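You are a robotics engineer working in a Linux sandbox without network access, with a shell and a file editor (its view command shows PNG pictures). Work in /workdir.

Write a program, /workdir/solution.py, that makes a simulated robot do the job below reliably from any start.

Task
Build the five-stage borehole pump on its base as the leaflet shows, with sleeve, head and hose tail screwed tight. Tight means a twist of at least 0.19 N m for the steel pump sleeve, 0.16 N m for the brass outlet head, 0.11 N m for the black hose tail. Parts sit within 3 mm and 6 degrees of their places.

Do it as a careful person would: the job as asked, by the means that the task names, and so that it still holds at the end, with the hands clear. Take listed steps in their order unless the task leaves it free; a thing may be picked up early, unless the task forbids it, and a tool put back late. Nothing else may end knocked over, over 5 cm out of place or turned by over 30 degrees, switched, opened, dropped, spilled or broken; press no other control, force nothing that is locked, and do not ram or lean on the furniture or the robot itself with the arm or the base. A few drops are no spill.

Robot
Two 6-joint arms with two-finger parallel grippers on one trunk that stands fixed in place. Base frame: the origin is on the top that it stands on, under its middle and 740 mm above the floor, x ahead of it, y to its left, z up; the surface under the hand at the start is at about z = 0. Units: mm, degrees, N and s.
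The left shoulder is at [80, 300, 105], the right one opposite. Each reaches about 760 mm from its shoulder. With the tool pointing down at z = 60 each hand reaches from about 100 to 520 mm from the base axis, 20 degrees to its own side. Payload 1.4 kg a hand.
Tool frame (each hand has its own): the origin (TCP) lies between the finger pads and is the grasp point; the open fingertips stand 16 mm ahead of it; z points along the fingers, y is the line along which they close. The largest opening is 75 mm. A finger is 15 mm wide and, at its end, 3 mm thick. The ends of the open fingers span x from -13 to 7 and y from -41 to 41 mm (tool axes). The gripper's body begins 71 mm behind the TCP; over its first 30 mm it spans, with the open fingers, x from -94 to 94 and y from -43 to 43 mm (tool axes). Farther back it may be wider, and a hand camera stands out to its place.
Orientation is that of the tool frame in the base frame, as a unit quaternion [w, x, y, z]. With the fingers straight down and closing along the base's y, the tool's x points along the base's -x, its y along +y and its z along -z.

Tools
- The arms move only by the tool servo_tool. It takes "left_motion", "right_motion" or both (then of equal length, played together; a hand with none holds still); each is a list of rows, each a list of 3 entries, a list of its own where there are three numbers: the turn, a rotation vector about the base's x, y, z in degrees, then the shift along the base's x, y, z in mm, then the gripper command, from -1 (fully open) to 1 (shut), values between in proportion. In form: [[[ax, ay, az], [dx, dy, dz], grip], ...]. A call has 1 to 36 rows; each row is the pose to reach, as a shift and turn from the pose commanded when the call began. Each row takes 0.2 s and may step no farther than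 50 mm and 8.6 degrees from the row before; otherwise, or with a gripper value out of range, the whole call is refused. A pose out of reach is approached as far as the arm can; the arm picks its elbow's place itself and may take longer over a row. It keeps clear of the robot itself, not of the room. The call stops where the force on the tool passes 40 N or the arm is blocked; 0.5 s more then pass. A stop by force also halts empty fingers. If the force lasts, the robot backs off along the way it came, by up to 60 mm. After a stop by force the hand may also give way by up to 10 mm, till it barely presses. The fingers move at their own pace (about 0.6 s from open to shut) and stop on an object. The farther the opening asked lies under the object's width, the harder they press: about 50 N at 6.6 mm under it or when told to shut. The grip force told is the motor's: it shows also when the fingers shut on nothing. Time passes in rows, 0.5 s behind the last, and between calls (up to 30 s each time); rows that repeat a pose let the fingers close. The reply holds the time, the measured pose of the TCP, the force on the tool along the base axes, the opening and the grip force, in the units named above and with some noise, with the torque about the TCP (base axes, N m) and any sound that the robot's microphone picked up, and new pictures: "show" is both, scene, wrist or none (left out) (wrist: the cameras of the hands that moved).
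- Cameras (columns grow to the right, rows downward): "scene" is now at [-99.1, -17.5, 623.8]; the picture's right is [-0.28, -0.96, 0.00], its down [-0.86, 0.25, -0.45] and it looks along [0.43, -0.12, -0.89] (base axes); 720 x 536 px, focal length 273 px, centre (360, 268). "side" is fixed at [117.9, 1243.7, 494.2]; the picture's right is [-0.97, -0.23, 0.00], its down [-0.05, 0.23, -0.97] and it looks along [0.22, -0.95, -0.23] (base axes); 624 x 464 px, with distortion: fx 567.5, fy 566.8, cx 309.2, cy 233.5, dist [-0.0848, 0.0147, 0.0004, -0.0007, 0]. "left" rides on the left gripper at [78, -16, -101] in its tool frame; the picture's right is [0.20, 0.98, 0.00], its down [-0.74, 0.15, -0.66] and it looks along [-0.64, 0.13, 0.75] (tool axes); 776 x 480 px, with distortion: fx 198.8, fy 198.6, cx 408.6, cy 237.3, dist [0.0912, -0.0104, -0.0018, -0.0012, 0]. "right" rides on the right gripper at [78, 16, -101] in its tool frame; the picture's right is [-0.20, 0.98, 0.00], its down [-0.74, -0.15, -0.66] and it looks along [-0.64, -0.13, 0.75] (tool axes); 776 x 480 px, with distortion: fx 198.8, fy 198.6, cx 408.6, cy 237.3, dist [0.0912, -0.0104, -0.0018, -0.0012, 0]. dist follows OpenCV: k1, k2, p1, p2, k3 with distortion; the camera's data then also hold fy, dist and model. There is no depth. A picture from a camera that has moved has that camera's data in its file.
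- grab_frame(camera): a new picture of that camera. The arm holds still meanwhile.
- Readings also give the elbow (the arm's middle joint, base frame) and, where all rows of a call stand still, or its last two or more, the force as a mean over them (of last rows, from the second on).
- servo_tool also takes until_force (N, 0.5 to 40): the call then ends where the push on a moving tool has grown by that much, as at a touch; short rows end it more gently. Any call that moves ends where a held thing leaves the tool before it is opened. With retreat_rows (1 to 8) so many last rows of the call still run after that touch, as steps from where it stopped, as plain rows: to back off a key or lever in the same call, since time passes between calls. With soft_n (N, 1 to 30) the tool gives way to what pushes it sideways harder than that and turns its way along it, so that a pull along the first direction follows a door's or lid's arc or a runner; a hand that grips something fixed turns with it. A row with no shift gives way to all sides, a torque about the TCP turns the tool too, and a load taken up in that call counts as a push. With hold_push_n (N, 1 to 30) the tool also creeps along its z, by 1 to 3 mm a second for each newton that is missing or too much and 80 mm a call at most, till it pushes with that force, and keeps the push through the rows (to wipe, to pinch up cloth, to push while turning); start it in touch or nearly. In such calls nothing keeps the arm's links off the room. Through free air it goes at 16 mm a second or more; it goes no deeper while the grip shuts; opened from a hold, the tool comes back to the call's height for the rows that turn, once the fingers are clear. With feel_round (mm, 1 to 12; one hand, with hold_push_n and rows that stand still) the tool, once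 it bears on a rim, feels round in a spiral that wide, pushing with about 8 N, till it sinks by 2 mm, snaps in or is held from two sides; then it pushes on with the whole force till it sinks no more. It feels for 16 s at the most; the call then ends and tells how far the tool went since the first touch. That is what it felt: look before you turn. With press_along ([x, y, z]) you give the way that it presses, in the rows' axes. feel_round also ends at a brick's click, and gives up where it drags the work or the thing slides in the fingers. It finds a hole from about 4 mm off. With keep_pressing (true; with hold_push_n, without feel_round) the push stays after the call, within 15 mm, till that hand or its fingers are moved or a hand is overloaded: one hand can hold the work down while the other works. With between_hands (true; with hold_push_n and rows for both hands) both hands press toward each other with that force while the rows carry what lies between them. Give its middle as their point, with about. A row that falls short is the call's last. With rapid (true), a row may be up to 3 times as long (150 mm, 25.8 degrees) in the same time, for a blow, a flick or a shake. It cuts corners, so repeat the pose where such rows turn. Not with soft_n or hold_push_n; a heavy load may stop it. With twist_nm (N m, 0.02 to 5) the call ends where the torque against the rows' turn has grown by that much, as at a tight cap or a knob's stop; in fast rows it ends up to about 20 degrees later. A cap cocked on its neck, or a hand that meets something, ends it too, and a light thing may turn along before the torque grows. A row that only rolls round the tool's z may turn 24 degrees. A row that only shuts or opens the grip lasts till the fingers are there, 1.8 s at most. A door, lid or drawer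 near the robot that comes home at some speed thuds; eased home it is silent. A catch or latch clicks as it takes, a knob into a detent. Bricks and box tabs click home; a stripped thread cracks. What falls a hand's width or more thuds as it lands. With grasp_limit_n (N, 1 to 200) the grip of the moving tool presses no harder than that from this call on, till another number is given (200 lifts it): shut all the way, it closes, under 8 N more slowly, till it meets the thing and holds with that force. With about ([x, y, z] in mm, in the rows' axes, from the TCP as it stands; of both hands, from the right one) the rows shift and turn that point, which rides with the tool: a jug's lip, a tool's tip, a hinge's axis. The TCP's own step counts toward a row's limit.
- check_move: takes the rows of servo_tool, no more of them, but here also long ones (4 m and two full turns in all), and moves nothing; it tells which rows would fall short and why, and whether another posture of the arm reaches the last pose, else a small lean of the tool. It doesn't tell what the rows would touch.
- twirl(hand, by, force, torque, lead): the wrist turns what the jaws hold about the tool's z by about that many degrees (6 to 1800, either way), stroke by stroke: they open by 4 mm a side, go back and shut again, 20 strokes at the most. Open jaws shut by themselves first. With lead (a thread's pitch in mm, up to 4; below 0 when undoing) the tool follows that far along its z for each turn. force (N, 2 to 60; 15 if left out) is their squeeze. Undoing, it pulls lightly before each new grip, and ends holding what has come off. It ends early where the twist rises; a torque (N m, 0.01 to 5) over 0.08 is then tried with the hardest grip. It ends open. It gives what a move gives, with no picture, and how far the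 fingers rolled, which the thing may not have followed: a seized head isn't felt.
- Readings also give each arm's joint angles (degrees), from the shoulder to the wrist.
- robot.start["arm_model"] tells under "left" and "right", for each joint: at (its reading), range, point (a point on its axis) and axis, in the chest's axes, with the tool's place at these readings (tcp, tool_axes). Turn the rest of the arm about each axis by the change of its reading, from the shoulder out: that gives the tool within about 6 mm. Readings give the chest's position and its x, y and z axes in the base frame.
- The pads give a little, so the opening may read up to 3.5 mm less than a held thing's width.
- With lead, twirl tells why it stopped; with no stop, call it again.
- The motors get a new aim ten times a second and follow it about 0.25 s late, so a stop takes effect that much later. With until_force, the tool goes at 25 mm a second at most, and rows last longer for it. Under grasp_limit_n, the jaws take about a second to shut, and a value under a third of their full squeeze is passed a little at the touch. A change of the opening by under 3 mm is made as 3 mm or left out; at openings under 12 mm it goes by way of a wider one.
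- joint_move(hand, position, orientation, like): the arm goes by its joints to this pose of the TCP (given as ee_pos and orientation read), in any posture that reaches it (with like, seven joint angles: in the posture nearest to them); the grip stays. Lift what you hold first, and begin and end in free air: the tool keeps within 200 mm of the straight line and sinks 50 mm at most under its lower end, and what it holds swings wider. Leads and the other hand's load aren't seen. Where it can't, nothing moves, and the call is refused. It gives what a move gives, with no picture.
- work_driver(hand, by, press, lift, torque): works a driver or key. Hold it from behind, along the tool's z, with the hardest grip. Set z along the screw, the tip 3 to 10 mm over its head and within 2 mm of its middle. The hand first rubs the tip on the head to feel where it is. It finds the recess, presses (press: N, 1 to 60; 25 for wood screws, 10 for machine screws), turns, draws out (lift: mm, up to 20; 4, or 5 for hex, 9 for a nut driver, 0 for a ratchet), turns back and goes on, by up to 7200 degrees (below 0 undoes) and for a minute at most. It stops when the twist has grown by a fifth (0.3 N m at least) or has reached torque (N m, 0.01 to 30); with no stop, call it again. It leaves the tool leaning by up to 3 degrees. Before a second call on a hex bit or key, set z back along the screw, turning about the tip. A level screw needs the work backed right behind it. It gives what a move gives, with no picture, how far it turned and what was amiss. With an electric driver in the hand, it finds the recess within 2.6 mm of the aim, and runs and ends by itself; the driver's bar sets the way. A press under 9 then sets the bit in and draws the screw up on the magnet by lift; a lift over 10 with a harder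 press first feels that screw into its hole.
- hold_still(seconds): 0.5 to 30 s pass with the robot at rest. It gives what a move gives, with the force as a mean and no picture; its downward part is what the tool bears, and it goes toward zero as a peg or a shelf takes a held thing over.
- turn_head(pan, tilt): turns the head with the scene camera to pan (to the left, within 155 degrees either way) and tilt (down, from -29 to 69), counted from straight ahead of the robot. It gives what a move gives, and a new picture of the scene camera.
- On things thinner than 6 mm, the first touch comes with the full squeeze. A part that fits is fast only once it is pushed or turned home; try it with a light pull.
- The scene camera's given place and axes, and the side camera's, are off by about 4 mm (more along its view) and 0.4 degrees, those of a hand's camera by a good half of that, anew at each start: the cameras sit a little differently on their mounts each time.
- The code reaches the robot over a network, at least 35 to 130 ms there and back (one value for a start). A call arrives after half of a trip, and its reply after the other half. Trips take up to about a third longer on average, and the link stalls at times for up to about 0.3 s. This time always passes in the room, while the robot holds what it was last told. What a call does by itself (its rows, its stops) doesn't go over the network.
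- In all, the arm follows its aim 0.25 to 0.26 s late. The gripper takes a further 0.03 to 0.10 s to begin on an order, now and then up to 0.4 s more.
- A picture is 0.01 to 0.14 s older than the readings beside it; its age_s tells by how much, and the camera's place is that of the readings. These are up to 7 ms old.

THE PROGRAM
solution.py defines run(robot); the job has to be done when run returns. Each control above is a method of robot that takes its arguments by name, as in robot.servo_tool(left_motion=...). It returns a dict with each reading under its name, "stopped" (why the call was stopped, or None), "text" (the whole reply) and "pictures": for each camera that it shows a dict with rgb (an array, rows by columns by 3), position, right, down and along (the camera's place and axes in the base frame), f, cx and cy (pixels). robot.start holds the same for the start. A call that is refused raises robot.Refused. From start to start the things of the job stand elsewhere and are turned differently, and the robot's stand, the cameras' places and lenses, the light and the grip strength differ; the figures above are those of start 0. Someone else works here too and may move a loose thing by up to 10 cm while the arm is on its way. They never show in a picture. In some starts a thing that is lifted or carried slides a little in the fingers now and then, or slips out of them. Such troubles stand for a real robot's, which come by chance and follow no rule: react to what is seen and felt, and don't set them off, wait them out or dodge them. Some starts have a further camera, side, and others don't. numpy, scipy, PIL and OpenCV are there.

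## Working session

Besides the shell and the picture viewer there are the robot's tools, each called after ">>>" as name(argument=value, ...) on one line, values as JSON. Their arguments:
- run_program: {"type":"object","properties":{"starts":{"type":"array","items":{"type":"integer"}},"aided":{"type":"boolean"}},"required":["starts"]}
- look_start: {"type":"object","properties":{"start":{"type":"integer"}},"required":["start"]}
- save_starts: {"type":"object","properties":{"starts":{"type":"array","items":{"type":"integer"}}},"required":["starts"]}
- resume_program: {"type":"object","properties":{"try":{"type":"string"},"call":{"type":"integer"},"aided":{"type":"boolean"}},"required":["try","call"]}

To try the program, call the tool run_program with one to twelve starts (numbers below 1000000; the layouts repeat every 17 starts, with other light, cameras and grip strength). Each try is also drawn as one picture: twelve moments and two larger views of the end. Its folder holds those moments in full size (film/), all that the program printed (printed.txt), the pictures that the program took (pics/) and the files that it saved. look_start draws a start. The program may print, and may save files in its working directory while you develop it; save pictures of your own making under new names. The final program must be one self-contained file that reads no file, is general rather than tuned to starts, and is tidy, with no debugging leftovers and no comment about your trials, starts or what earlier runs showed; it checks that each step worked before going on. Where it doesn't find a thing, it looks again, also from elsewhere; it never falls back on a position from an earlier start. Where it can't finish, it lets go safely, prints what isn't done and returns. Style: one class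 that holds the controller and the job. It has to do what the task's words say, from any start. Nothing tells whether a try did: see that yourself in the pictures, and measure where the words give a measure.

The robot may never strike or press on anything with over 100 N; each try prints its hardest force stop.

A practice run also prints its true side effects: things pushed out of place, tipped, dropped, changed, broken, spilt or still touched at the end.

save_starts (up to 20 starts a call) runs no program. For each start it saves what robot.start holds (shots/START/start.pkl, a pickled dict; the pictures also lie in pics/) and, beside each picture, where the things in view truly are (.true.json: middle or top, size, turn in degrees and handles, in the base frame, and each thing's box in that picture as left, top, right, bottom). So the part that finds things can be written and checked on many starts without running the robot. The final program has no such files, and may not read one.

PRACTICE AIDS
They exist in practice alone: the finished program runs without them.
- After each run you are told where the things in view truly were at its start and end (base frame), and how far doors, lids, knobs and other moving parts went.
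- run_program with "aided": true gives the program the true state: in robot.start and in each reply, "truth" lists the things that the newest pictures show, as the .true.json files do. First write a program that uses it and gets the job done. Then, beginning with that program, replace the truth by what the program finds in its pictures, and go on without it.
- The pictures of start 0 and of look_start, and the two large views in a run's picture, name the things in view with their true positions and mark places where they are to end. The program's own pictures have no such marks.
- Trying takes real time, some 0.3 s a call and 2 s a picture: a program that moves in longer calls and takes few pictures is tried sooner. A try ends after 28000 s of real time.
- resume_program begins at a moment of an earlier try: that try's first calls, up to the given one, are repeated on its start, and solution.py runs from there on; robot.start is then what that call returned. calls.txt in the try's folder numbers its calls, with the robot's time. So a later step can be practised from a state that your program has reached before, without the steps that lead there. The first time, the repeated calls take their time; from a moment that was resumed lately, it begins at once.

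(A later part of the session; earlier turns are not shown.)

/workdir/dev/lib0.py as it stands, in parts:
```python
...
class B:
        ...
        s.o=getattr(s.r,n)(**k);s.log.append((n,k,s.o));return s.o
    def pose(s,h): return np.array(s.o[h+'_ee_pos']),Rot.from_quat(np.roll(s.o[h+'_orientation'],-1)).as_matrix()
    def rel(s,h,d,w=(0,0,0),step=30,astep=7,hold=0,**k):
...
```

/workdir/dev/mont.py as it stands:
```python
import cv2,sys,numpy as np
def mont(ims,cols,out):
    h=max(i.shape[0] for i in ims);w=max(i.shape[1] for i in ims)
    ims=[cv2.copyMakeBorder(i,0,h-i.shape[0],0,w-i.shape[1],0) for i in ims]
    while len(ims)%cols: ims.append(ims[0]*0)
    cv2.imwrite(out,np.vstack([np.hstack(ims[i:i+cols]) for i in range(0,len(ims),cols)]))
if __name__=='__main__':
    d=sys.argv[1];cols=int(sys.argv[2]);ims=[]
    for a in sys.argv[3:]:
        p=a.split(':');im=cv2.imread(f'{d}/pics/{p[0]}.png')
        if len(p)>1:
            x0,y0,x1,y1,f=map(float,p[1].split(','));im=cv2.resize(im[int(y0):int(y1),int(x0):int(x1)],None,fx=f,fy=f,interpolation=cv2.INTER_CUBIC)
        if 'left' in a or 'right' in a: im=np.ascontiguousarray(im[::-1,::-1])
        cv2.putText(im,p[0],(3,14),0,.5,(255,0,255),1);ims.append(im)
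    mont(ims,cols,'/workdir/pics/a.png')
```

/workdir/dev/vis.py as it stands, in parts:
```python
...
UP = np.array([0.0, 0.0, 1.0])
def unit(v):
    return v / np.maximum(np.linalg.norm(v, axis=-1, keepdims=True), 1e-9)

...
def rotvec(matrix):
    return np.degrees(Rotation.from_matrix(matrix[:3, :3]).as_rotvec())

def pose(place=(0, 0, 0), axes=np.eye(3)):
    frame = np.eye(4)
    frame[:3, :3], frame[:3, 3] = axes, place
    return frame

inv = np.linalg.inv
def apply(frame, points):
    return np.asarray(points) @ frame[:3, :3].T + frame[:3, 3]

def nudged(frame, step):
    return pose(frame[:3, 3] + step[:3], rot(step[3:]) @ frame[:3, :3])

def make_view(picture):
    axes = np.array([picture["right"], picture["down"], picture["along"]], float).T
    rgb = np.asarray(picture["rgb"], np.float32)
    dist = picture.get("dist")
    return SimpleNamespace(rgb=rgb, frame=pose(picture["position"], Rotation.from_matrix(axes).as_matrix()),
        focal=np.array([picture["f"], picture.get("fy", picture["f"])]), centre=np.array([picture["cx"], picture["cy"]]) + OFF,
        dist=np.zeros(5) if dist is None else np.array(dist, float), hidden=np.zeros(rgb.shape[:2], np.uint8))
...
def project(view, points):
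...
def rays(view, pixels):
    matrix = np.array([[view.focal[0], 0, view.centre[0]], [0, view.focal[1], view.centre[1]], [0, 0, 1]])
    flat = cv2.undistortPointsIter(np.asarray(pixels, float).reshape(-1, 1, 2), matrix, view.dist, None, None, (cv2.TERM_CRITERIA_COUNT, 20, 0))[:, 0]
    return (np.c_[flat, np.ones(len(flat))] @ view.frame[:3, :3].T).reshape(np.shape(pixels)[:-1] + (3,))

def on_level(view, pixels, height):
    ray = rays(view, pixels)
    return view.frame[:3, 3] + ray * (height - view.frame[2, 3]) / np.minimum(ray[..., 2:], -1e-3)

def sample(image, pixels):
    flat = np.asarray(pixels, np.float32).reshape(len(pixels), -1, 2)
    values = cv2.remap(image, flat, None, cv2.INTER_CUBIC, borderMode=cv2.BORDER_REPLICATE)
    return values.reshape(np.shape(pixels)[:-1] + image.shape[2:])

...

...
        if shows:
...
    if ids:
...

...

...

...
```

```bash
cd /workdir/dev; cat >> vis.py <<'E'

# (radius, height, is the corner a visible edge)
PROFILES = {
    "impeller": ((5.6, 0, 0), (21, 0, 1), (21, 8, 1), (11, 8, 0), (8, 8, 0), (8, 19, 1), (5.6, 19, 0)),
    "diffuser": ((25, 0, 0), (27, 0, 1), (27, 18, 1), (26, 19, 0), (24.5, 19, 1), (24.5, 17, 0), (11, 17, 0), (11, 19, 0), (9, 19, 1), (9, 12, 1), (25, 12, 0)),
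    "spider": ((22, 0, 1), (27, 0, 1), (27, 11, 1), (26, 12, 0), (22, 12, 1)),
    "strainer": ((28.3, 0, 1), (30, 0, 1), (30, 30, 1), (28.3, 30, 1)),
    "sleeve": ((28, 0, 1), (30, 0, 1), (30, 127, 1), (28, 127, 1)),
    "head": ((8, 0, 0), (27.5, 0, 1), (27.5, 8, 0), (30, 8, 1), (30, 18, 1), (20, 28, 1), (16, 28, 0), (16, 38, 1), (14, 38, 1), (14, 28, 0), (8, 28, 0)),
    "valve": ((0, 0, 0), (13, 0, 1), (13, 4, 1), (5, 6, 0), (5, 26, 1), (0, 26, 0)),
    "tail": ((16, 0, 0), (20.5, 0, 1), (20.5, 13, 1), (11, 17, 0), (11, 38, 0), (9.5, 46, 1), (7, 46, 1), (7, 10, 0), (16, 10, 0)),
}

@lru_cache(None)
def solid(profile):
    corners = np.array(profile)[:, :2]
    grid = np.zeros((int(corners[:, 1].max() * 10) + 41, int(corners[:, 0].max() * 10) + 21), np.uint8)
    cv2.fillPoly(grid, [np.round(corners * 10 + [0, 20]).astype(np.int32)], 1)
    return cv2.erode(grid, np.ones((5, 5), np.uint8))

def covered(profile, points, eye):
    """Which of the points the turned body hides from the eye, all in the body's frame."""
    grid = solid(profile)
    ray = unit(eye - points)
    half = np.array([grid.shape[1], grid.shape[1], grid.shape[0] / 2]) / 10
    slabs = (np.array([-half, half])[:, None] + UP * (half[2] - 2) - points) / np.where(abs(ray) < 1e-6, 1e-6, ray)
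    near, far = np.maximum(slabs.min(0).max(1), 0), np.minimum(slabs.max(0).min(1), np.linalg.norm(eye - points, axis=1))
    steps = near[:, None] + (far - near)[:, None] * np.linspace(0, 1, 90) ** 1.3
    walk = points[:, None] + steps[..., None] * ray[:, None]
    column = np.minimum(np.hypot(walk[..., 0], walk[..., 1]) * 10, grid.shape[1] - 1).astype(int)
    row = np.clip(walk[..., 2] * 10 + 20.5, 0, grid.shape[0] - 1).astype(int)
    return grid[row, column].any(1) & (far > near)

def outline(profile, eye, spacing, ids=False):
    """Points and tangents of a turned body's rims and silhouette, as seen from the eye."""
    points, tangents, tags = [], [], []
    bearing, away = np.arctan2(eye[1], eye[0]), np.hypot(eye[0], eye[1])
    for k, ((r, z, shows), (r2, z2, _)) in enumerate(zip(profile, profile[1:] + profile[:1])):
        if shows:
            turn = bearing + np.linspace(0, 2 * np.pi, max(8, int(2 * np.pi * r / spacing)), endpoint=False)
            points.append(np.c_[r * np.cos(turn), r * np.sin(turn), 0 * turn + z])
            tangents.append(np.c_[-np.sin(turn), np.cos(turn), 0 * turn])
            tags.append(0 * turn + k)
        if z2 - z > 2.5 and r > 0:
            grazing = (r + (r2 - r) * (eye[2] - z) / (z2 - z)) / max(away, 1e-6)
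            count = max(1, int(np.hypot(r2 - r, z2 - z) / spacing))
            share = (np.arange(count)[:, None] + 0.5) / count
            for side in (-1, 1) if abs(grazing) < 1 else ():
                turn = bearing + side * np.arccos(grazing)
                out = np.array([np.cos(turn), np.sin(turn), 0])
                run = out * (r2 - r) + UP * (z2 - z)
                points.append(out * r + UP * z + share * run)
                tangents.append(unit(run) + 0 * share)
                tags.append(k + share[:, 0])
    points, tangents = np.vstack(points), np.vstack(tangents)
    seen = ~covered(profile, points, eye)
    if ids:
        return points[seen], tangents[seen], np.concatenate(tags)[seen]
    return points[seen], tangents[seen]

def in_picture(view, points, tangents):
    pixels = project(view, points)
    along = unit(project(view, points + 0.05 * tangents) - pixels)
    height, width = view.hidden.shape
    cell = np.clip(np.round(pixels).astype(int), 0, [width - 1, height - 1])
    usable = (pixels > 4).all(1) & (pixels < [width - 5, height - 5]).all(1) & (view.hidden[cell[:, 1], cell[:, 0]] == 0)
    return pixels, along[:, ::-1] * [1, -1], usable

def nearest_edges(view, pixels, normals, reach):
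    """How far along each normal the best colour edge lies, and how clear it is (0 to 1)."""
    offsets = np.arange(-np.ceil(reach) - 1, np.ceil(reach) + 1.1, 0.5)
    along = normals[:, ::-1] * [1, -1]
    spots = pixels[:, None, None] + offsets[:, None, None] * normals[:, None, None] + np.array([-1, 0, 1])[:, None] * along[:, None, None]
    colours = sample(view.rgb, spots).mean(2)
    change = colours[:, 2:] - colours[:, :-2]
    grey = change.mean(2, keepdims=True)
    slope = np.sqrt(grey[..., 0] ** 2 + 2 * ((change - grey) ** 2).sum(2))
    left, mid, right = slope[:, :-2], slope[:, 1:-1], slope[:, 2:]
    place = offsets[2:-2] + 0.25 * np.clip((right - left) / np.maximum(2 * mid - left - right, 1e-6), -1, 1)
    clear = mid ** 2 / (mid ** 2 + 8.0 ** 2) * ((mid >= left) & (mid > right))
    best = np.argmax(clear * mid ** 0.3 * np.exp(-(place / reach) ** 2), 1)
    rows = np.arange(len(pixels))
    return place[rows, best], clear[rows, best]

def fit(view, edges, frame, slack, reaches=(4, 3, 2, 1.5, 1.5), prior=None):
    """Moves a body's frame till its edges lie on the picture's. slack: how far it may be off, per axis (mm, degrees)."""
    prior = frame if prior is None else prior
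    stiff = np.diag(1 / np.array(slack, float) ** 2)
    for reach in reaches:
        points, tangents = edges(view, frame)[:2]
        pixels, normals, usable = in_picture(view, apply(frame, points), tangents @ frame[:3, :3].T)
        if usable.sum() < 10:
            return SimpleNamespace(frame=frame, score=0.0, weight=stiff)
        points, pixels, normals = points[usable], pixels[usable], normals[usable]
        gap, clear = nearest_edges(view, pixels, normals, reach)
        slopes = np.array([((project(view, apply(nudged(frame, 0.01 * step), points)) - pixels) * normals).sum(1) for step in np.eye(6)]).T / 0.01
        drift = np.r_[frame[:3, 3] - prior[:3, 3], rotvec(frame @ inv(prior))]
        step = np.zeros(6)
        for width in (1.0, 0.5, 0.3, 0.3):
            trust = clear / (1 + ((gap - slopes @ step) / (width * reach)) ** 2) ** 2 * 2
            weight = slopes.T @ (trust[:, None] * slopes) + stiff
            step = np.linalg.solve(weight, slopes.T @ (trust * gap) - stiff @ drift)
        frame = nudged(frame, step)
    score = np.mean(clear * np.exp(-((gap - slopes @ step) / 0.8) ** 2))
    return SimpleNamespace(frame=frame, score=score, weight=weight)

def part_edges(kind, ids=False):
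    def edges(view, frame):
        eye = apply(inv(frame), view.frame[:3, 3])
        return outline(PROFILES[kind], eye, 2 * np.linalg.norm(eye) / view.focal[0], ids)
    return edges
E
cat > dbg.py <<'E'
import sys,pickle,cv2,numpy as np
import vis as V
from mont import mont
np.set_printoptions(precision=2,suppress=True,linewidth=200)
KIND={'strainer ring':'strainer','orange stage impeller':'impeller','grey diffuser':'diffuser','white bearing spider':'spider','red check valve':'valve','steel pump sleeve':'sleeve','brass outlet head':'head','black hose tail':'tail'}
def zoom(view,centre,span=90,size=500,pts=(),text='',up=V.UP):
    C=view.frame[:3,3];a=V.unit(np.array(centre)-C);r=V.unit(np.cross(a,up));d=np.cross(a,r);D=np.linalg.norm(centre-C)
    g=(np.arange(size)-size/2)*span/size
    P=centre+g[None,:,None]*r+g[:,None,None]*d
    im=np.clip(V.sample(view.rgb,V.project(view,P)),0,255).astype(np.uint8)[...,::-1].copy()
    for k,p in enumerate(pts):
        q=p-C;z=q@a
        for u,v in zip(q@r/z*D*size/span+size/2,q@d/z*D*size/span+size/2): cv2.circle(im,(int(u*16),int(v*16)),18,[(0,255,0),(255,0,255),(255,255,0)][k%3],-1,cv2.LINE_AA,4)
    cv2.putText(im,text,(3,14),0,.5,(255,255,255),1)
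    return im
E
cat > t4.py <<'E'
from dbg import *
from vis import *
L=pickle.load(open('/workdir/runs/004_start2/log.pkl','rb'))
vs=[make_view(list(o['pictures'].values())[0]) for n,k,o in L[1:] if o.get('pictures')]
ims=[]
for v,kind,uv,z in zip(vs,['impeller','spider','strainer','diffuser','tail','head'],[(195,335),(252,260),(238,100),(280,345),(280,225),(305,270)],[8,12,30,19,46,38]):
    px=np.array([468-uv[0]/4.3,230-uv[1]/4.3])-.5
    best=None
    for dz in (-12,-8,-4,0,4,8,12):
        p=on_level(v,px,z+dz)-UP*z
        r=fit(v,part_edges(kind),pose(p),[20,20,20,4,4,.01])
        if best is None or r.score>best.score: best=r
    F=best.frame;print(kind,best.score,F[:3,3],rotvec(F))
    ims.append(zoom(v,apply(F,[0,0,18]),80,520,[apply(F,part_edges(kind)(v,F)[0])],kind))
mont(ims,3,'/workdir/pics/a.png')
E
time python3 t4.py
```

```text
impeller 0.764428552728615 [361.87 346.04   6.1 ] [ 0.4  -4.09  0.  ]
spider 0.8387132626625963 [446.14 231.17   4.11] [-0.79 -3.96 -0.  ]
strainer 0.6861513212562775 [583.97 364.25   6.09] [ 0.37 -4.21 -0.01]
diffuser 0.3803239195486964 [ 269.14 -321.57   -8.93] [-0.35  0.06 -0.  ]
tail 0.5963894005472974 [ 489.53 -235.14   -5.03] [0.83 0.1  0.  ]
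head 0.4724668040628613 [ 502.71 -128.81   -9.64] [ 0.75 -3.03 -0.  ]
real	0m1.494s
user	0m1.410s
sys	0m0.197s
```

View /workdir/pics/a.png

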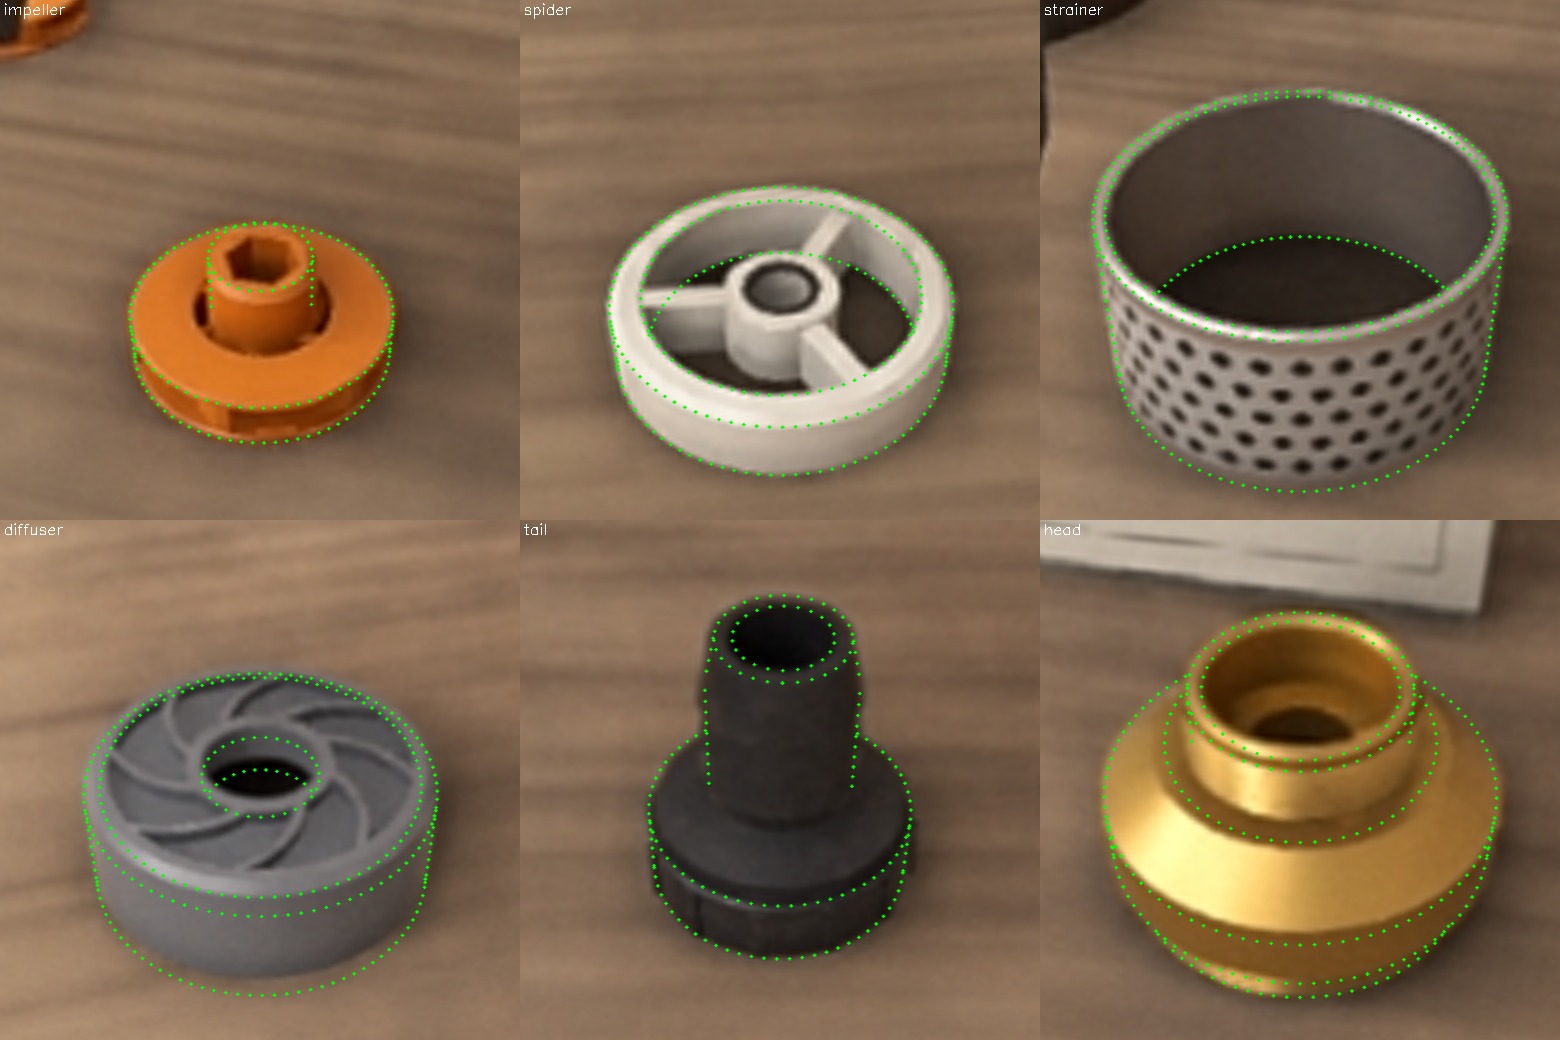

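```bash
cd /workdir/dev; cat >> dbg.py <<'E'
import json,glob
def truth(s):
    th={}
    for f in glob.glob(f'/workdir/shots/{s}/pics/*.true.json'):
        for t in json.load(open(f))['things']: th[(t['name'],tuple(t['centre']))]=t
    return [(KIND[t['name']],np.array(t['centre']),t) for t in th.values()]
def start(s): return pickle.load(open(f'/workdir/shots/{s}/start.pkl','rb'))
E
cat > t5.py <<'E'
from dbg import *
from vis import *
S={}
tiles=[]
for s in range(17):
  d=start(s);row={}
  for c in ('scene','left','right'):
    v=make_view(d['pictures'][c])
    g=np.mgrid[150:560:10,-450:450:10,0:1].reshape(3,-1).T
    u=project(v,g);ok=(u>0).all(1)&(u<np.array(v.rgb.shape[1::-1])-1).all(1)&((g-v.frame[:3,3])@v.frame[:3,2]>40)
    lg=np.log(v.rgb+8);tb=sample(lg,u[ok]);m=np.median(tb,0)
    def feat(x): x=x-m;return np.c_[x.mean(1),x[:,0]-x[:,1],x[:,1]-x[:,2]]
    tb=tb[np.abs(feat(tb)[:,1:]).max(1)<.08];m=np.median(tb,0)
    if s<17 and c!='right':print(s,c,np.exp(m)-8,round(m[0]-m[1],2),round(m[1]-m[2],2),end=' | ' if c=='scene' else '\n')
    S.setdefault(('table',c=='scene'),[]).append(feat(tb))
    for t in json.load(open(f'/workdir/shots/{s}/pics/000_{c}.true.json'))['things']:
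        if 'box' not in t: continue
        x0,y0,x1,y1=t['box'];k=KIND[t['name']]
        yy,xx=np.mgrid[y0:y1,x0:x1];e=((xx-(x0+x1)/2)/(x1-x0+1e-9))**2+((yy-(y0+y1)/2)/(y1-y0+1e-9))**2<.4**2
        if e.sum()>30: S.setdefault((k,c=='scene'),[]).append(feat(lg[y0:y1,x0:x1][e]))
for k in sorted(S):
    a=np.vstack([x[np.random.randint(len(x),size=200)] for x in S[k]]);print(k,len(S[k]),*np.percentile(a,[10,25,50,75,90],axis=0).T)
E
python3 t5.py
```

```text
0 scene [128.01 107.61  87.41] 0.16 0.19 | 0 left [173.98 144.4  115.59] 0.18 0.21Traceback (most recent call last):
  File "/workdir/dev/t5.py", line 20, in <module>
    if e.sum()>30: S.setdefault((k,c=='scene'),[]).append(feat(lg[y0:y1,x0:x1][e]))
                                                               ~~~~~~~~~~~~~~~^^^
IndexError: boolean index did not match indexed array along axis 1; size of axis is 0 but size of corresponding boolean axis is 70
```

```bash
cd /workdir/dev; sed -i "s/x0,y0,x1,y1=t\['box'\];/x0,y0,x1,y1=np.clip(t['box'],0,list(v.rgb.shape[1::-1])*2);/" t5.py; python3 t5.py
```

```text
0 scene [128.01 107.61  87.41] 0.16 0.19 | 0 left [173.98 144.4  115.59] 0.18 0.21
1 scene [133.93 117.16  98.61] 0.13 0.16 | 1 left [130.59 108.85  89.6 ] 0.17 0.18
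2 scene [149.66 120.14  96.04] 0.21 0.21 | 2 left [132.71 107.63  85.68] 0.2 0.21
3 scene [150.96 119.8   94.52] 0.22 0.22 | 3 left [138.14 110.34  87.05] 0.21 0.22
4 scene [140.2  116.89  97.15] 0.17 0.17 | 4 left [145.06 122.18 100.41] 0.16 0.18
5 scene [140.23 113.65  90.73] 0.2 0.21 | 5 left [187.19 148.51 117.06] 0.22 0.22
6 scene [118.56 100.75  83.43] 0.15 0.17 | 6 left [141.61 124.57 105.19] 0.12 0.16
7 scene [116.62  97.63  81.28] 0.17 0.17 | 7 left [126.21 106.13  90.18] 0.16 0.15
8 scene [136.96 107.42  85.97] 0.23 0.21 | 8 left [139.83 112.33  89.64] 0.21 0.21
9 scene [136.66 118.6  101.32] 0.13 0.15 | 9 left [161.79 136.56 113.64] 0.16 0.17
10 scene [138.18 110.28  90.38] 0.21 0.18 | 10 left [146.92 119.48  96.16] 0.19 0.2
11 scene [138.13 116.21  94.03] 0.16 0.2 | 11 left [154.55 127.09 103.04] 0.19 0.2
12 scene [120.39 101.58  83.95] 0.16 0.18 | 12 left [136.38 112.36  88.77] 0.18 0.22
13 scene [131.88  99.67  75.88] 0.26 0.25 | 13 left [130.12 103.6   83.29] 0.21 0.2
14 scene [107.71  89.23  73.48] 0.17 0.18 | 14 left [114.33  96.87  77.22] 0.15 0.21
15 scene [122.49  97.27  76.77] 0.21 0.22 | 15 left [133.91 110.88  87.46] 0.18 0.22
16 scene [127.06 100.63  79.7 ] 0.22 0.21 | 16 left [130.57 104.52  83.55] 0.21 0.21
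('diffuser', False) 59 [-0.71 -0.44 -0.25 -0.08  0.04] [-0.19 -0.18 -0.16 -0.14 -0.07] [-0.23 -0.22 -0.21 -0.18 -0.1 ]
('diffuser', True) 81 [-0.71 -0.42 -0.19 -0.06 -0.  ] [-0.2  -0.19 -0.17 -0.16 -0.13] [-0.23 -0.22 -0.21 -0.2  -0.17]
('head', False) 18 [-0.8  -0.55 -0.31 -0.05  0.26] [-0.01  0.04  0.1   0.15  0.2 ] [0.2  0.37 0.47 0.56 0.71]
('head', True) 16 [-0.92 -0.54 -0.22  0.06  0.47] [-0.06  0.02  0.09  0.14  0.2 ] [0.21 0.32 0.44 0.58 0.91]
('impeller', False) 58 [-0.85 -0.44 -0.09  0.04  0.19] [0.14 0.28 0.37 0.45 0.56] [0.18 0.4  0.65 0.81 1.17]
('impeller', True) 84 [-1.05 -0.4  -0.04  0.07  0.16] [0.29 0.34 0.37 0.47 0.69] [0.41 0.55 0.66 0.87 1.52]
('sleeve', False) 16 [-0.72 -0.39 -0.08  0.17  0.38] [-0.16 -0.12 -0.09 -0.02  0.  ] [-0.18 -0.15 -0.11 -0.04 -0.  ]
('sleeve', True) 17 [-0.46 -0.14  0.12  0.29  0.52] [-0.16 -0.13 -0.11 -0.05 -0.01] [-0.18 -0.15 -0.13 -0.07 -0.02]
('spider', False) 11 [-0.64 -0.3   0.19  0.51  0.64] [-0.16 -0.15 -0.13 -0.1  -0.05] [-0.16 -0.14 -0.13 -0.1  -0.05]
('spider', True) 17 [-0.76 -0.41  0.07  0.57  0.75] [-0.17 -0.14 -0.13 -0.09 -0.04] [-0.16 -0.14 -0.12 -0.08 -0.03]
('strainer', False) 16 [-0.76 -0.62 -0.42 -0.21  0.04] [-0.12 -0.09 -0.06 -0.04 -0.01] [-0.15 -0.13 -0.09 -0.06 -0.03]
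('strainer', True) 17 [-0.85 -0.69 -0.5  -0.26  0.02] [-0.12 -0.1  -0.06 -0.03 -0.01] [-0.15 -0.13 -0.09 -0.05 -0.03]
('table', False) 34 [-0.22 -0.09 -0.    0.08  0.16] [-0.04 -0.02 -0.    0.01  0.02] [-0.04 -0.02 -0.    0.01  0.02]
('table', True) 17 [-0.22 -0.1  -0.    0.07  0.14] [-0.02 -0.01 -0.    0.01  0.02] [-0.03 -0.01 -0.    0.01  0.02]
('tail', False) 15 [-1.14 -0.99 -0.83 -0.64 -0.33] [-0.15 -0.13 -0.1  -0.06 -0.02] [-0.2  -0.18 -0.15 -0.11 -0.05]
('tail', True) 17 [-1.22 -1.03 -0.89 -0.71 -0.48] [-0.16 -0.13 -0.11 -0.06 -0.02] [-0.21 -0.19 -0.16 -0.12 -0.06]
('valve', False) 16 [-0.77 -0.57 -0.41 -0.25 -0.15] [0.12 0.72 0.86 0.96 1.05] [-0.06 -0.02  0.01  0.07  0.12]
('valve', True) 16 [-0.74 -0.59 -0.43 -0.26 -0.09] [0.36 0.67 0.85 0.98 1.08] [-0.04 -0.01  0.04  0.09  0.17]
```

```bash
cd /workdir/dev; cat > t6.py <<'E'
from dbg import *
from vis import *
L=pickle.load(open('/workdir/runs/003_start2/log.pkl','rb'))
ims=[]
for h,i in(('left',-1),('right',65)):
    o=L[i][2];v=make_view(o['pictures'][h])
    T=pose(o[h+'_ee_pos'],Rotation.from_quat(np.roll(o[h+'_orientation'],-1)).as_matrix());v.frame=inv(T)@v.frame;print(v.frame)
    v.rgb=255*(v.rgb/255)**.5
    y=37.5 if h=='left' else -37.5
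    X,Z=np.meshgrid(np.arange(-100,60,.25),np.arange(-110,30,.25))
    im=np.clip(sample(v.rgb,project(v,np.stack([X,X*0+y,Z],-1))),0,255).astype(np.uint8)[...,::-1].copy()
    for x in range(-100,60,20): cv2.line(im,((x+100)*4,0),((x+100)*4,999),(0,255,0));cv2.putText(im,str(x),((x+100)*4,12),0,.4,(0,0,255))
    for z in range(-100,30,20): cv2.line(im,(0,(z+110)*4),(999,(z+110)*4),(0,255,0));cv2.putText(im,str(z),(0,(z+110)*4),0,.4,(0,0,255))
    ims.append(im)
g=lambda a:(255*(a/255)**.55).astype(np.uint8)
ims.append(g(cv2.resize(cv2.imread('/workdir/runs/003_start2/pics/069_side.png')[20:220,200:430],None,fx=2.8,fy=2.8,interpolation=2)))
ims.append(g(cv2.resize(cv2.imread('/workdir/shots/0/pics/000_side.png')[150:350,150:380],None,fx=2.8,fy=2.8,interpolation=2)))
mont(ims,2,'/workdir/pics/a.png')
E
python3 t6.py
```

```text
[[   0.2    -0.74   -0.64   77.63]
 [   0.98    0.15    0.13  -15.88]
 [   0.     -0.66    0.75 -100.41]
 [   0.      0.      0.      1.  ]]
[[  -0.2    -0.74   -0.64   78.51]
 [   0.98   -0.15   -0.14   16.11]
 [   0.     -0.66    0.75 -100.3 ]
 [   0.      0.      0.      1.  ]]
```

View /workdir/pics/a.png

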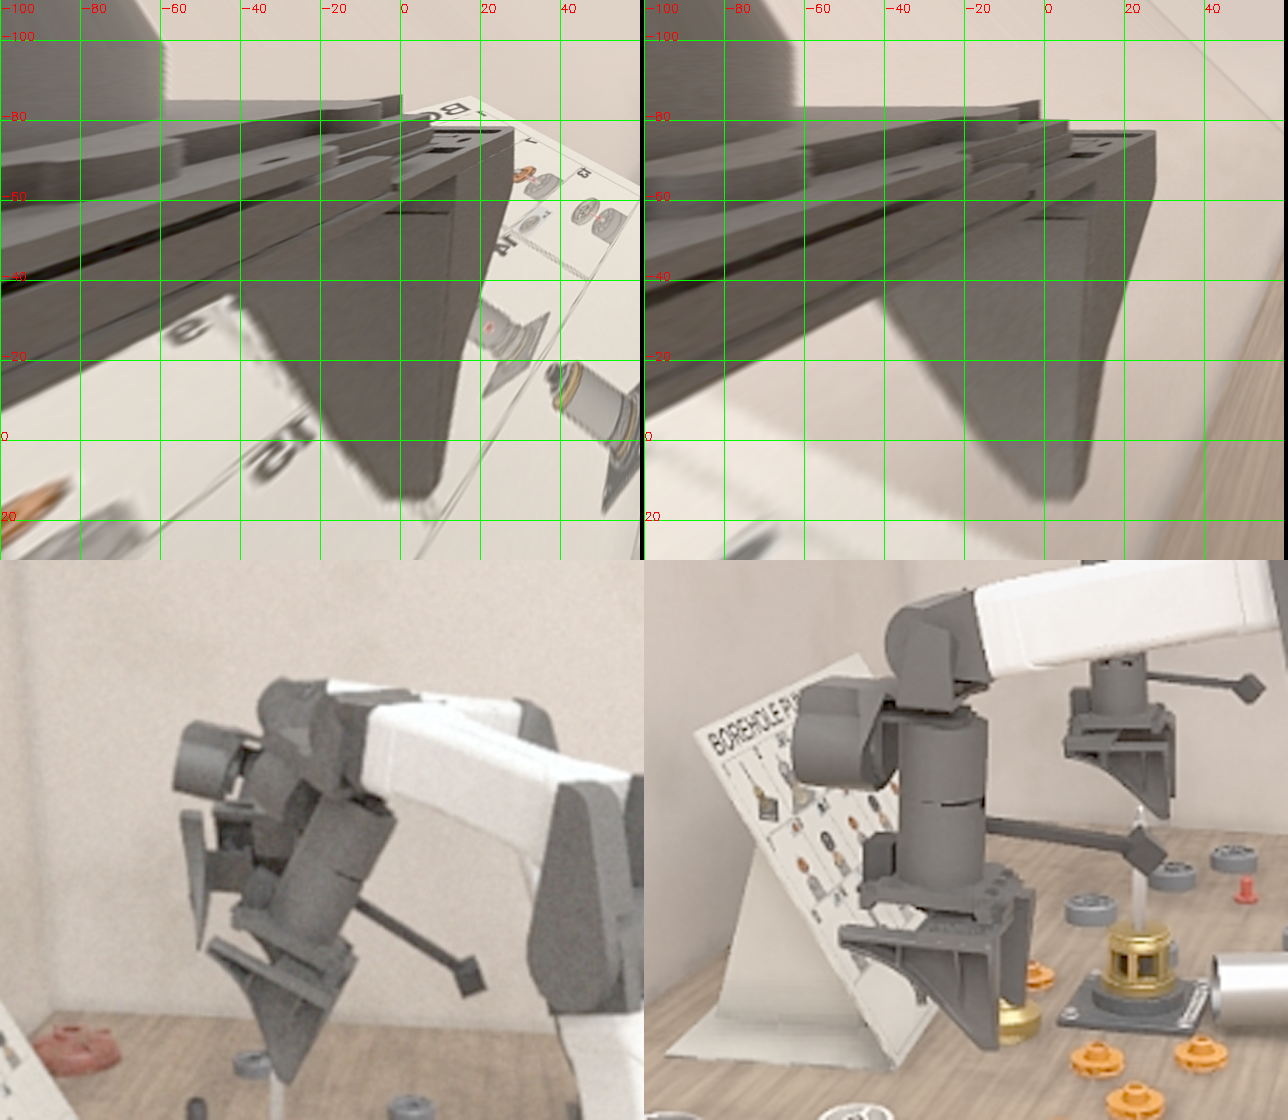

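```bash
cd /workdir/dev
cat >> vis.py <<'E'

def tones(view):
    """Brightness, redness and yellowness of each pixel, as log ratios to the bench's wood."""
    if not hasattr(view, "tones"):
        log = np.log(view.rgb + 8)
        raw = np.dstack([log.mean(2), log[..., 0] - log[..., 1], log[..., 1] - log[..., 2]])
        bench = np.mgrid[100:600:10, -560:500:10, 0:1].reshape(3, -1).T
        pixels, _, usable = in_picture(view, bench, UP)
        seen = sample(raw, pixels[usable]) if usable.sum() > 50 else raw[::9, ::9].reshape(-1, 3)
        wood = np.array([4.8, 0.19, 0.2])
        for band in (0.09, 0.06, 0.04):
            like = (abs(seen - wood)[:, 1:] < band).all(1)
            wood = np.median(seen[like], 0) if like.sum() > 10 else wood
        view.tones = raw - wood.astype(np.float32)
    return view.tones

COLOURS = {
    "impeller": ((-2, 0.27, 0.3), (1, 0.8, 2.2)),
    "diffuser": ((-0.8, -0.25, -0.29), (0.25, -0.13, -0.17)),
    "spider": ((0.2, -0.2, -0.2), (1, -0.07, -0.06)),
    "strainer": ((-1.0, -0.15, -0.18), (0.4, -0.03, -0.05)),
    "sleeve": ((-0.7, -0.19, -0.21), (0.9, -0.04, -0.05)),
    "head": ((-1.1, -0.1, 0.2), (0.8, 0.22, 1.2)),
    "valve": ((-1.2, 0.55, -0.12), (0.3, 1.4, 0.25)),
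    "tail": ((-1.8, -0.2, -0.25), (-0.55, -0.04, -0.08)),
    "wood": ((-0.6, -0.04, -0.04), (0.35, 0.04, 0.04)),
}

def coloured(view, kind):
    low, high = np.array(COLOURS[kind], np.float32)
    beyond = np.maximum(np.maximum(low - tones(view), tones(view) - high), 0) / np.array([0.1, 0.02, 0.02], np.float32)
    return np.exp(-(beyond ** 2).sum(2))

def edge_field(view):
    """Thin edges of the picture, each with its direction coded in four channels."""
    if not hasattr(view, "field"):
        image = cv2.GaussianBlur(tones(view) * np.array([1, 1.5, 1.5], np.float32), (0, 0), 0.6)
        dx, dy = (cv2.Scharr(image, -1, *order, scale=1 / 32) for order in ((1, 0), (0, 1)))
        double = (dx * dx - dy * dy).sum(2) + 2j * (dx * dy).sum(2)
        power = abs(double) + 1e-9
        rows, columns = np.indices(power.shape, np.float32)
        across = np.sqrt(double / power).astype(np.complex64)
        beside = np.maximum(*(cv2.remap(power, columns + s * across.real, rows + s * across.imag, cv2.INTER_LINEAR) for s in (-1, 1)))
        strength = power / (power + 0.035 ** 2) * np.minimum(power / (beside + 1e-9), 1) ** 2 * (view.hidden == 0)
        view.field = cv2.GaussianBlur(direction_code(double / power) * strength[..., None], (0, 0), 0.6)
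    return view.field

def direction_code(double):
    return np.stack([double.real, double.imag, (double ** 2).real, (double ** 2).imag], -1).astype(np.float32) / 2 ** 0.5

def cut(image, corner, size):
    """A window of the image, black where it overhangs."""
    return cv2.warpAffine(image, np.array([[1.0, 0, -corner[0]], [0, 1, -corner[1]]]), tuple(map(int, size)), flags=cv2.INTER_NEAREST)

def match_map(view, edges, frame, reach):
    """How well the body's edges match for each shift in the picture, up to reach pixels."""
    points, tangents = edges(view, frame)[:2]
    pixels, normals, usable = in_picture(view, apply(frame, points), tangents @ frame[:3, :3].T)
    if usable.sum() < 8:
        return np.zeros((2 * reach + 1, 2 * reach + 1), np.float32)
    cells = np.round(pixels[usable]).astype(int)
    corner, size = cells.min(0), np.ptp(cells, axis=0) + 1
    stencil = np.zeros((size[1], size[0], 4), np.float32)
    np.add.at(stencil, tuple((cells - corner).T[::-1]), direction_code((normals[usable] @ [1, 1j]) ** 2))
    return cv2.matchTemplate(cut(edge_field(view), corner - reach, size + 2 * reach), stencil, cv2.TM_CCORR) / max(usable.sum(), 0.6 * len(usable))

def shifted(view, frame, shift, anchor):
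    """The frame, moved across the line of sight so that its anchor shifts by these pixels."""
    spot = apply(frame, anchor)
    sight = spot - view.frame[:3, 3]
    return pose(unit(rays(view, project(view, spot) + shift)) * np.linalg.norm(sight) - sight) @ frame

def find(view, edges, frame, slack, anchor=(0, 0, 0), variants=(np.zeros(6),), keep=3):
    """Searches round the given frame for a body, then fits the best few matches."""
    sight = apply(frame, anchor) - view.frame[:3, 3]
    far, spread = np.linalg.norm(sight), 2.5 * max(slack[:3])
    reach = int(spread / far * view.focal[0] * 1.2) + 2
    trials = []
    for variant in variants:
        for depth in np.linspace(-1, 1, 2 * int(min(spread / far / 0.025, 4)) + 1) * min(spread, far / 10) * (spread / far > 0.025):
            trial = pose(unit(sight) * depth) @ nudged(frame, variant)
            _, score, _, place = cv2.minMaxLoc(match_map(view, edges, trial, reach))
            trials.append((score, shifted(view, trial, np.array(place) - reach, anchor)))
    trials.sort(key=lambda trial: -trial[0])
    return max((fit(view, edges, trial, slack, (2.5, 2, 1.5, 1.5), frame) for _, trial in trials[:keep]), key=lambda found: found.score)

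def lines(corners, spacing, closed=False):
    corners = np.array(corners, float)
    ends = np.roll(corners, -1, 0) if closed else corners[1:]
    points, tangents = [], []
    for first, last in zip(corners, ends):
        count = max(1, int(np.linalg.norm(last - first) / spacing))
        share = (np.arange(count)[:, None] + 0.5) / count
        points.append(first + share * (last - first))
        tangents.append(unit(last - first) + 0 * share)
    return np.vstack(points), np.vstack(tangents)
E
cat > t7.py <<'E'
from dbg import *
from vis import *
L=pickle.load(open('/workdir/runs/003_start2/log.pkl','rb'))
vs=[make_view(L[i][2]['pictures'][h]) for i,h in((54,'left'),(57,'right'),(5,'left'))]
ims=[]
for v in vs:
    v.rgb=255*(v.rgb/255)**.7
    ims.append(zoom(v,np.array([364,-20,35.]),150,780))
ims.append(zoom(make_view(start(0)['pictures']['side']),np.array([364,-20,50.]),150,780))
mont(ims,2,'/workdir/pics/a.png')
E
python3 t7.py
```

```text
(no output)
```

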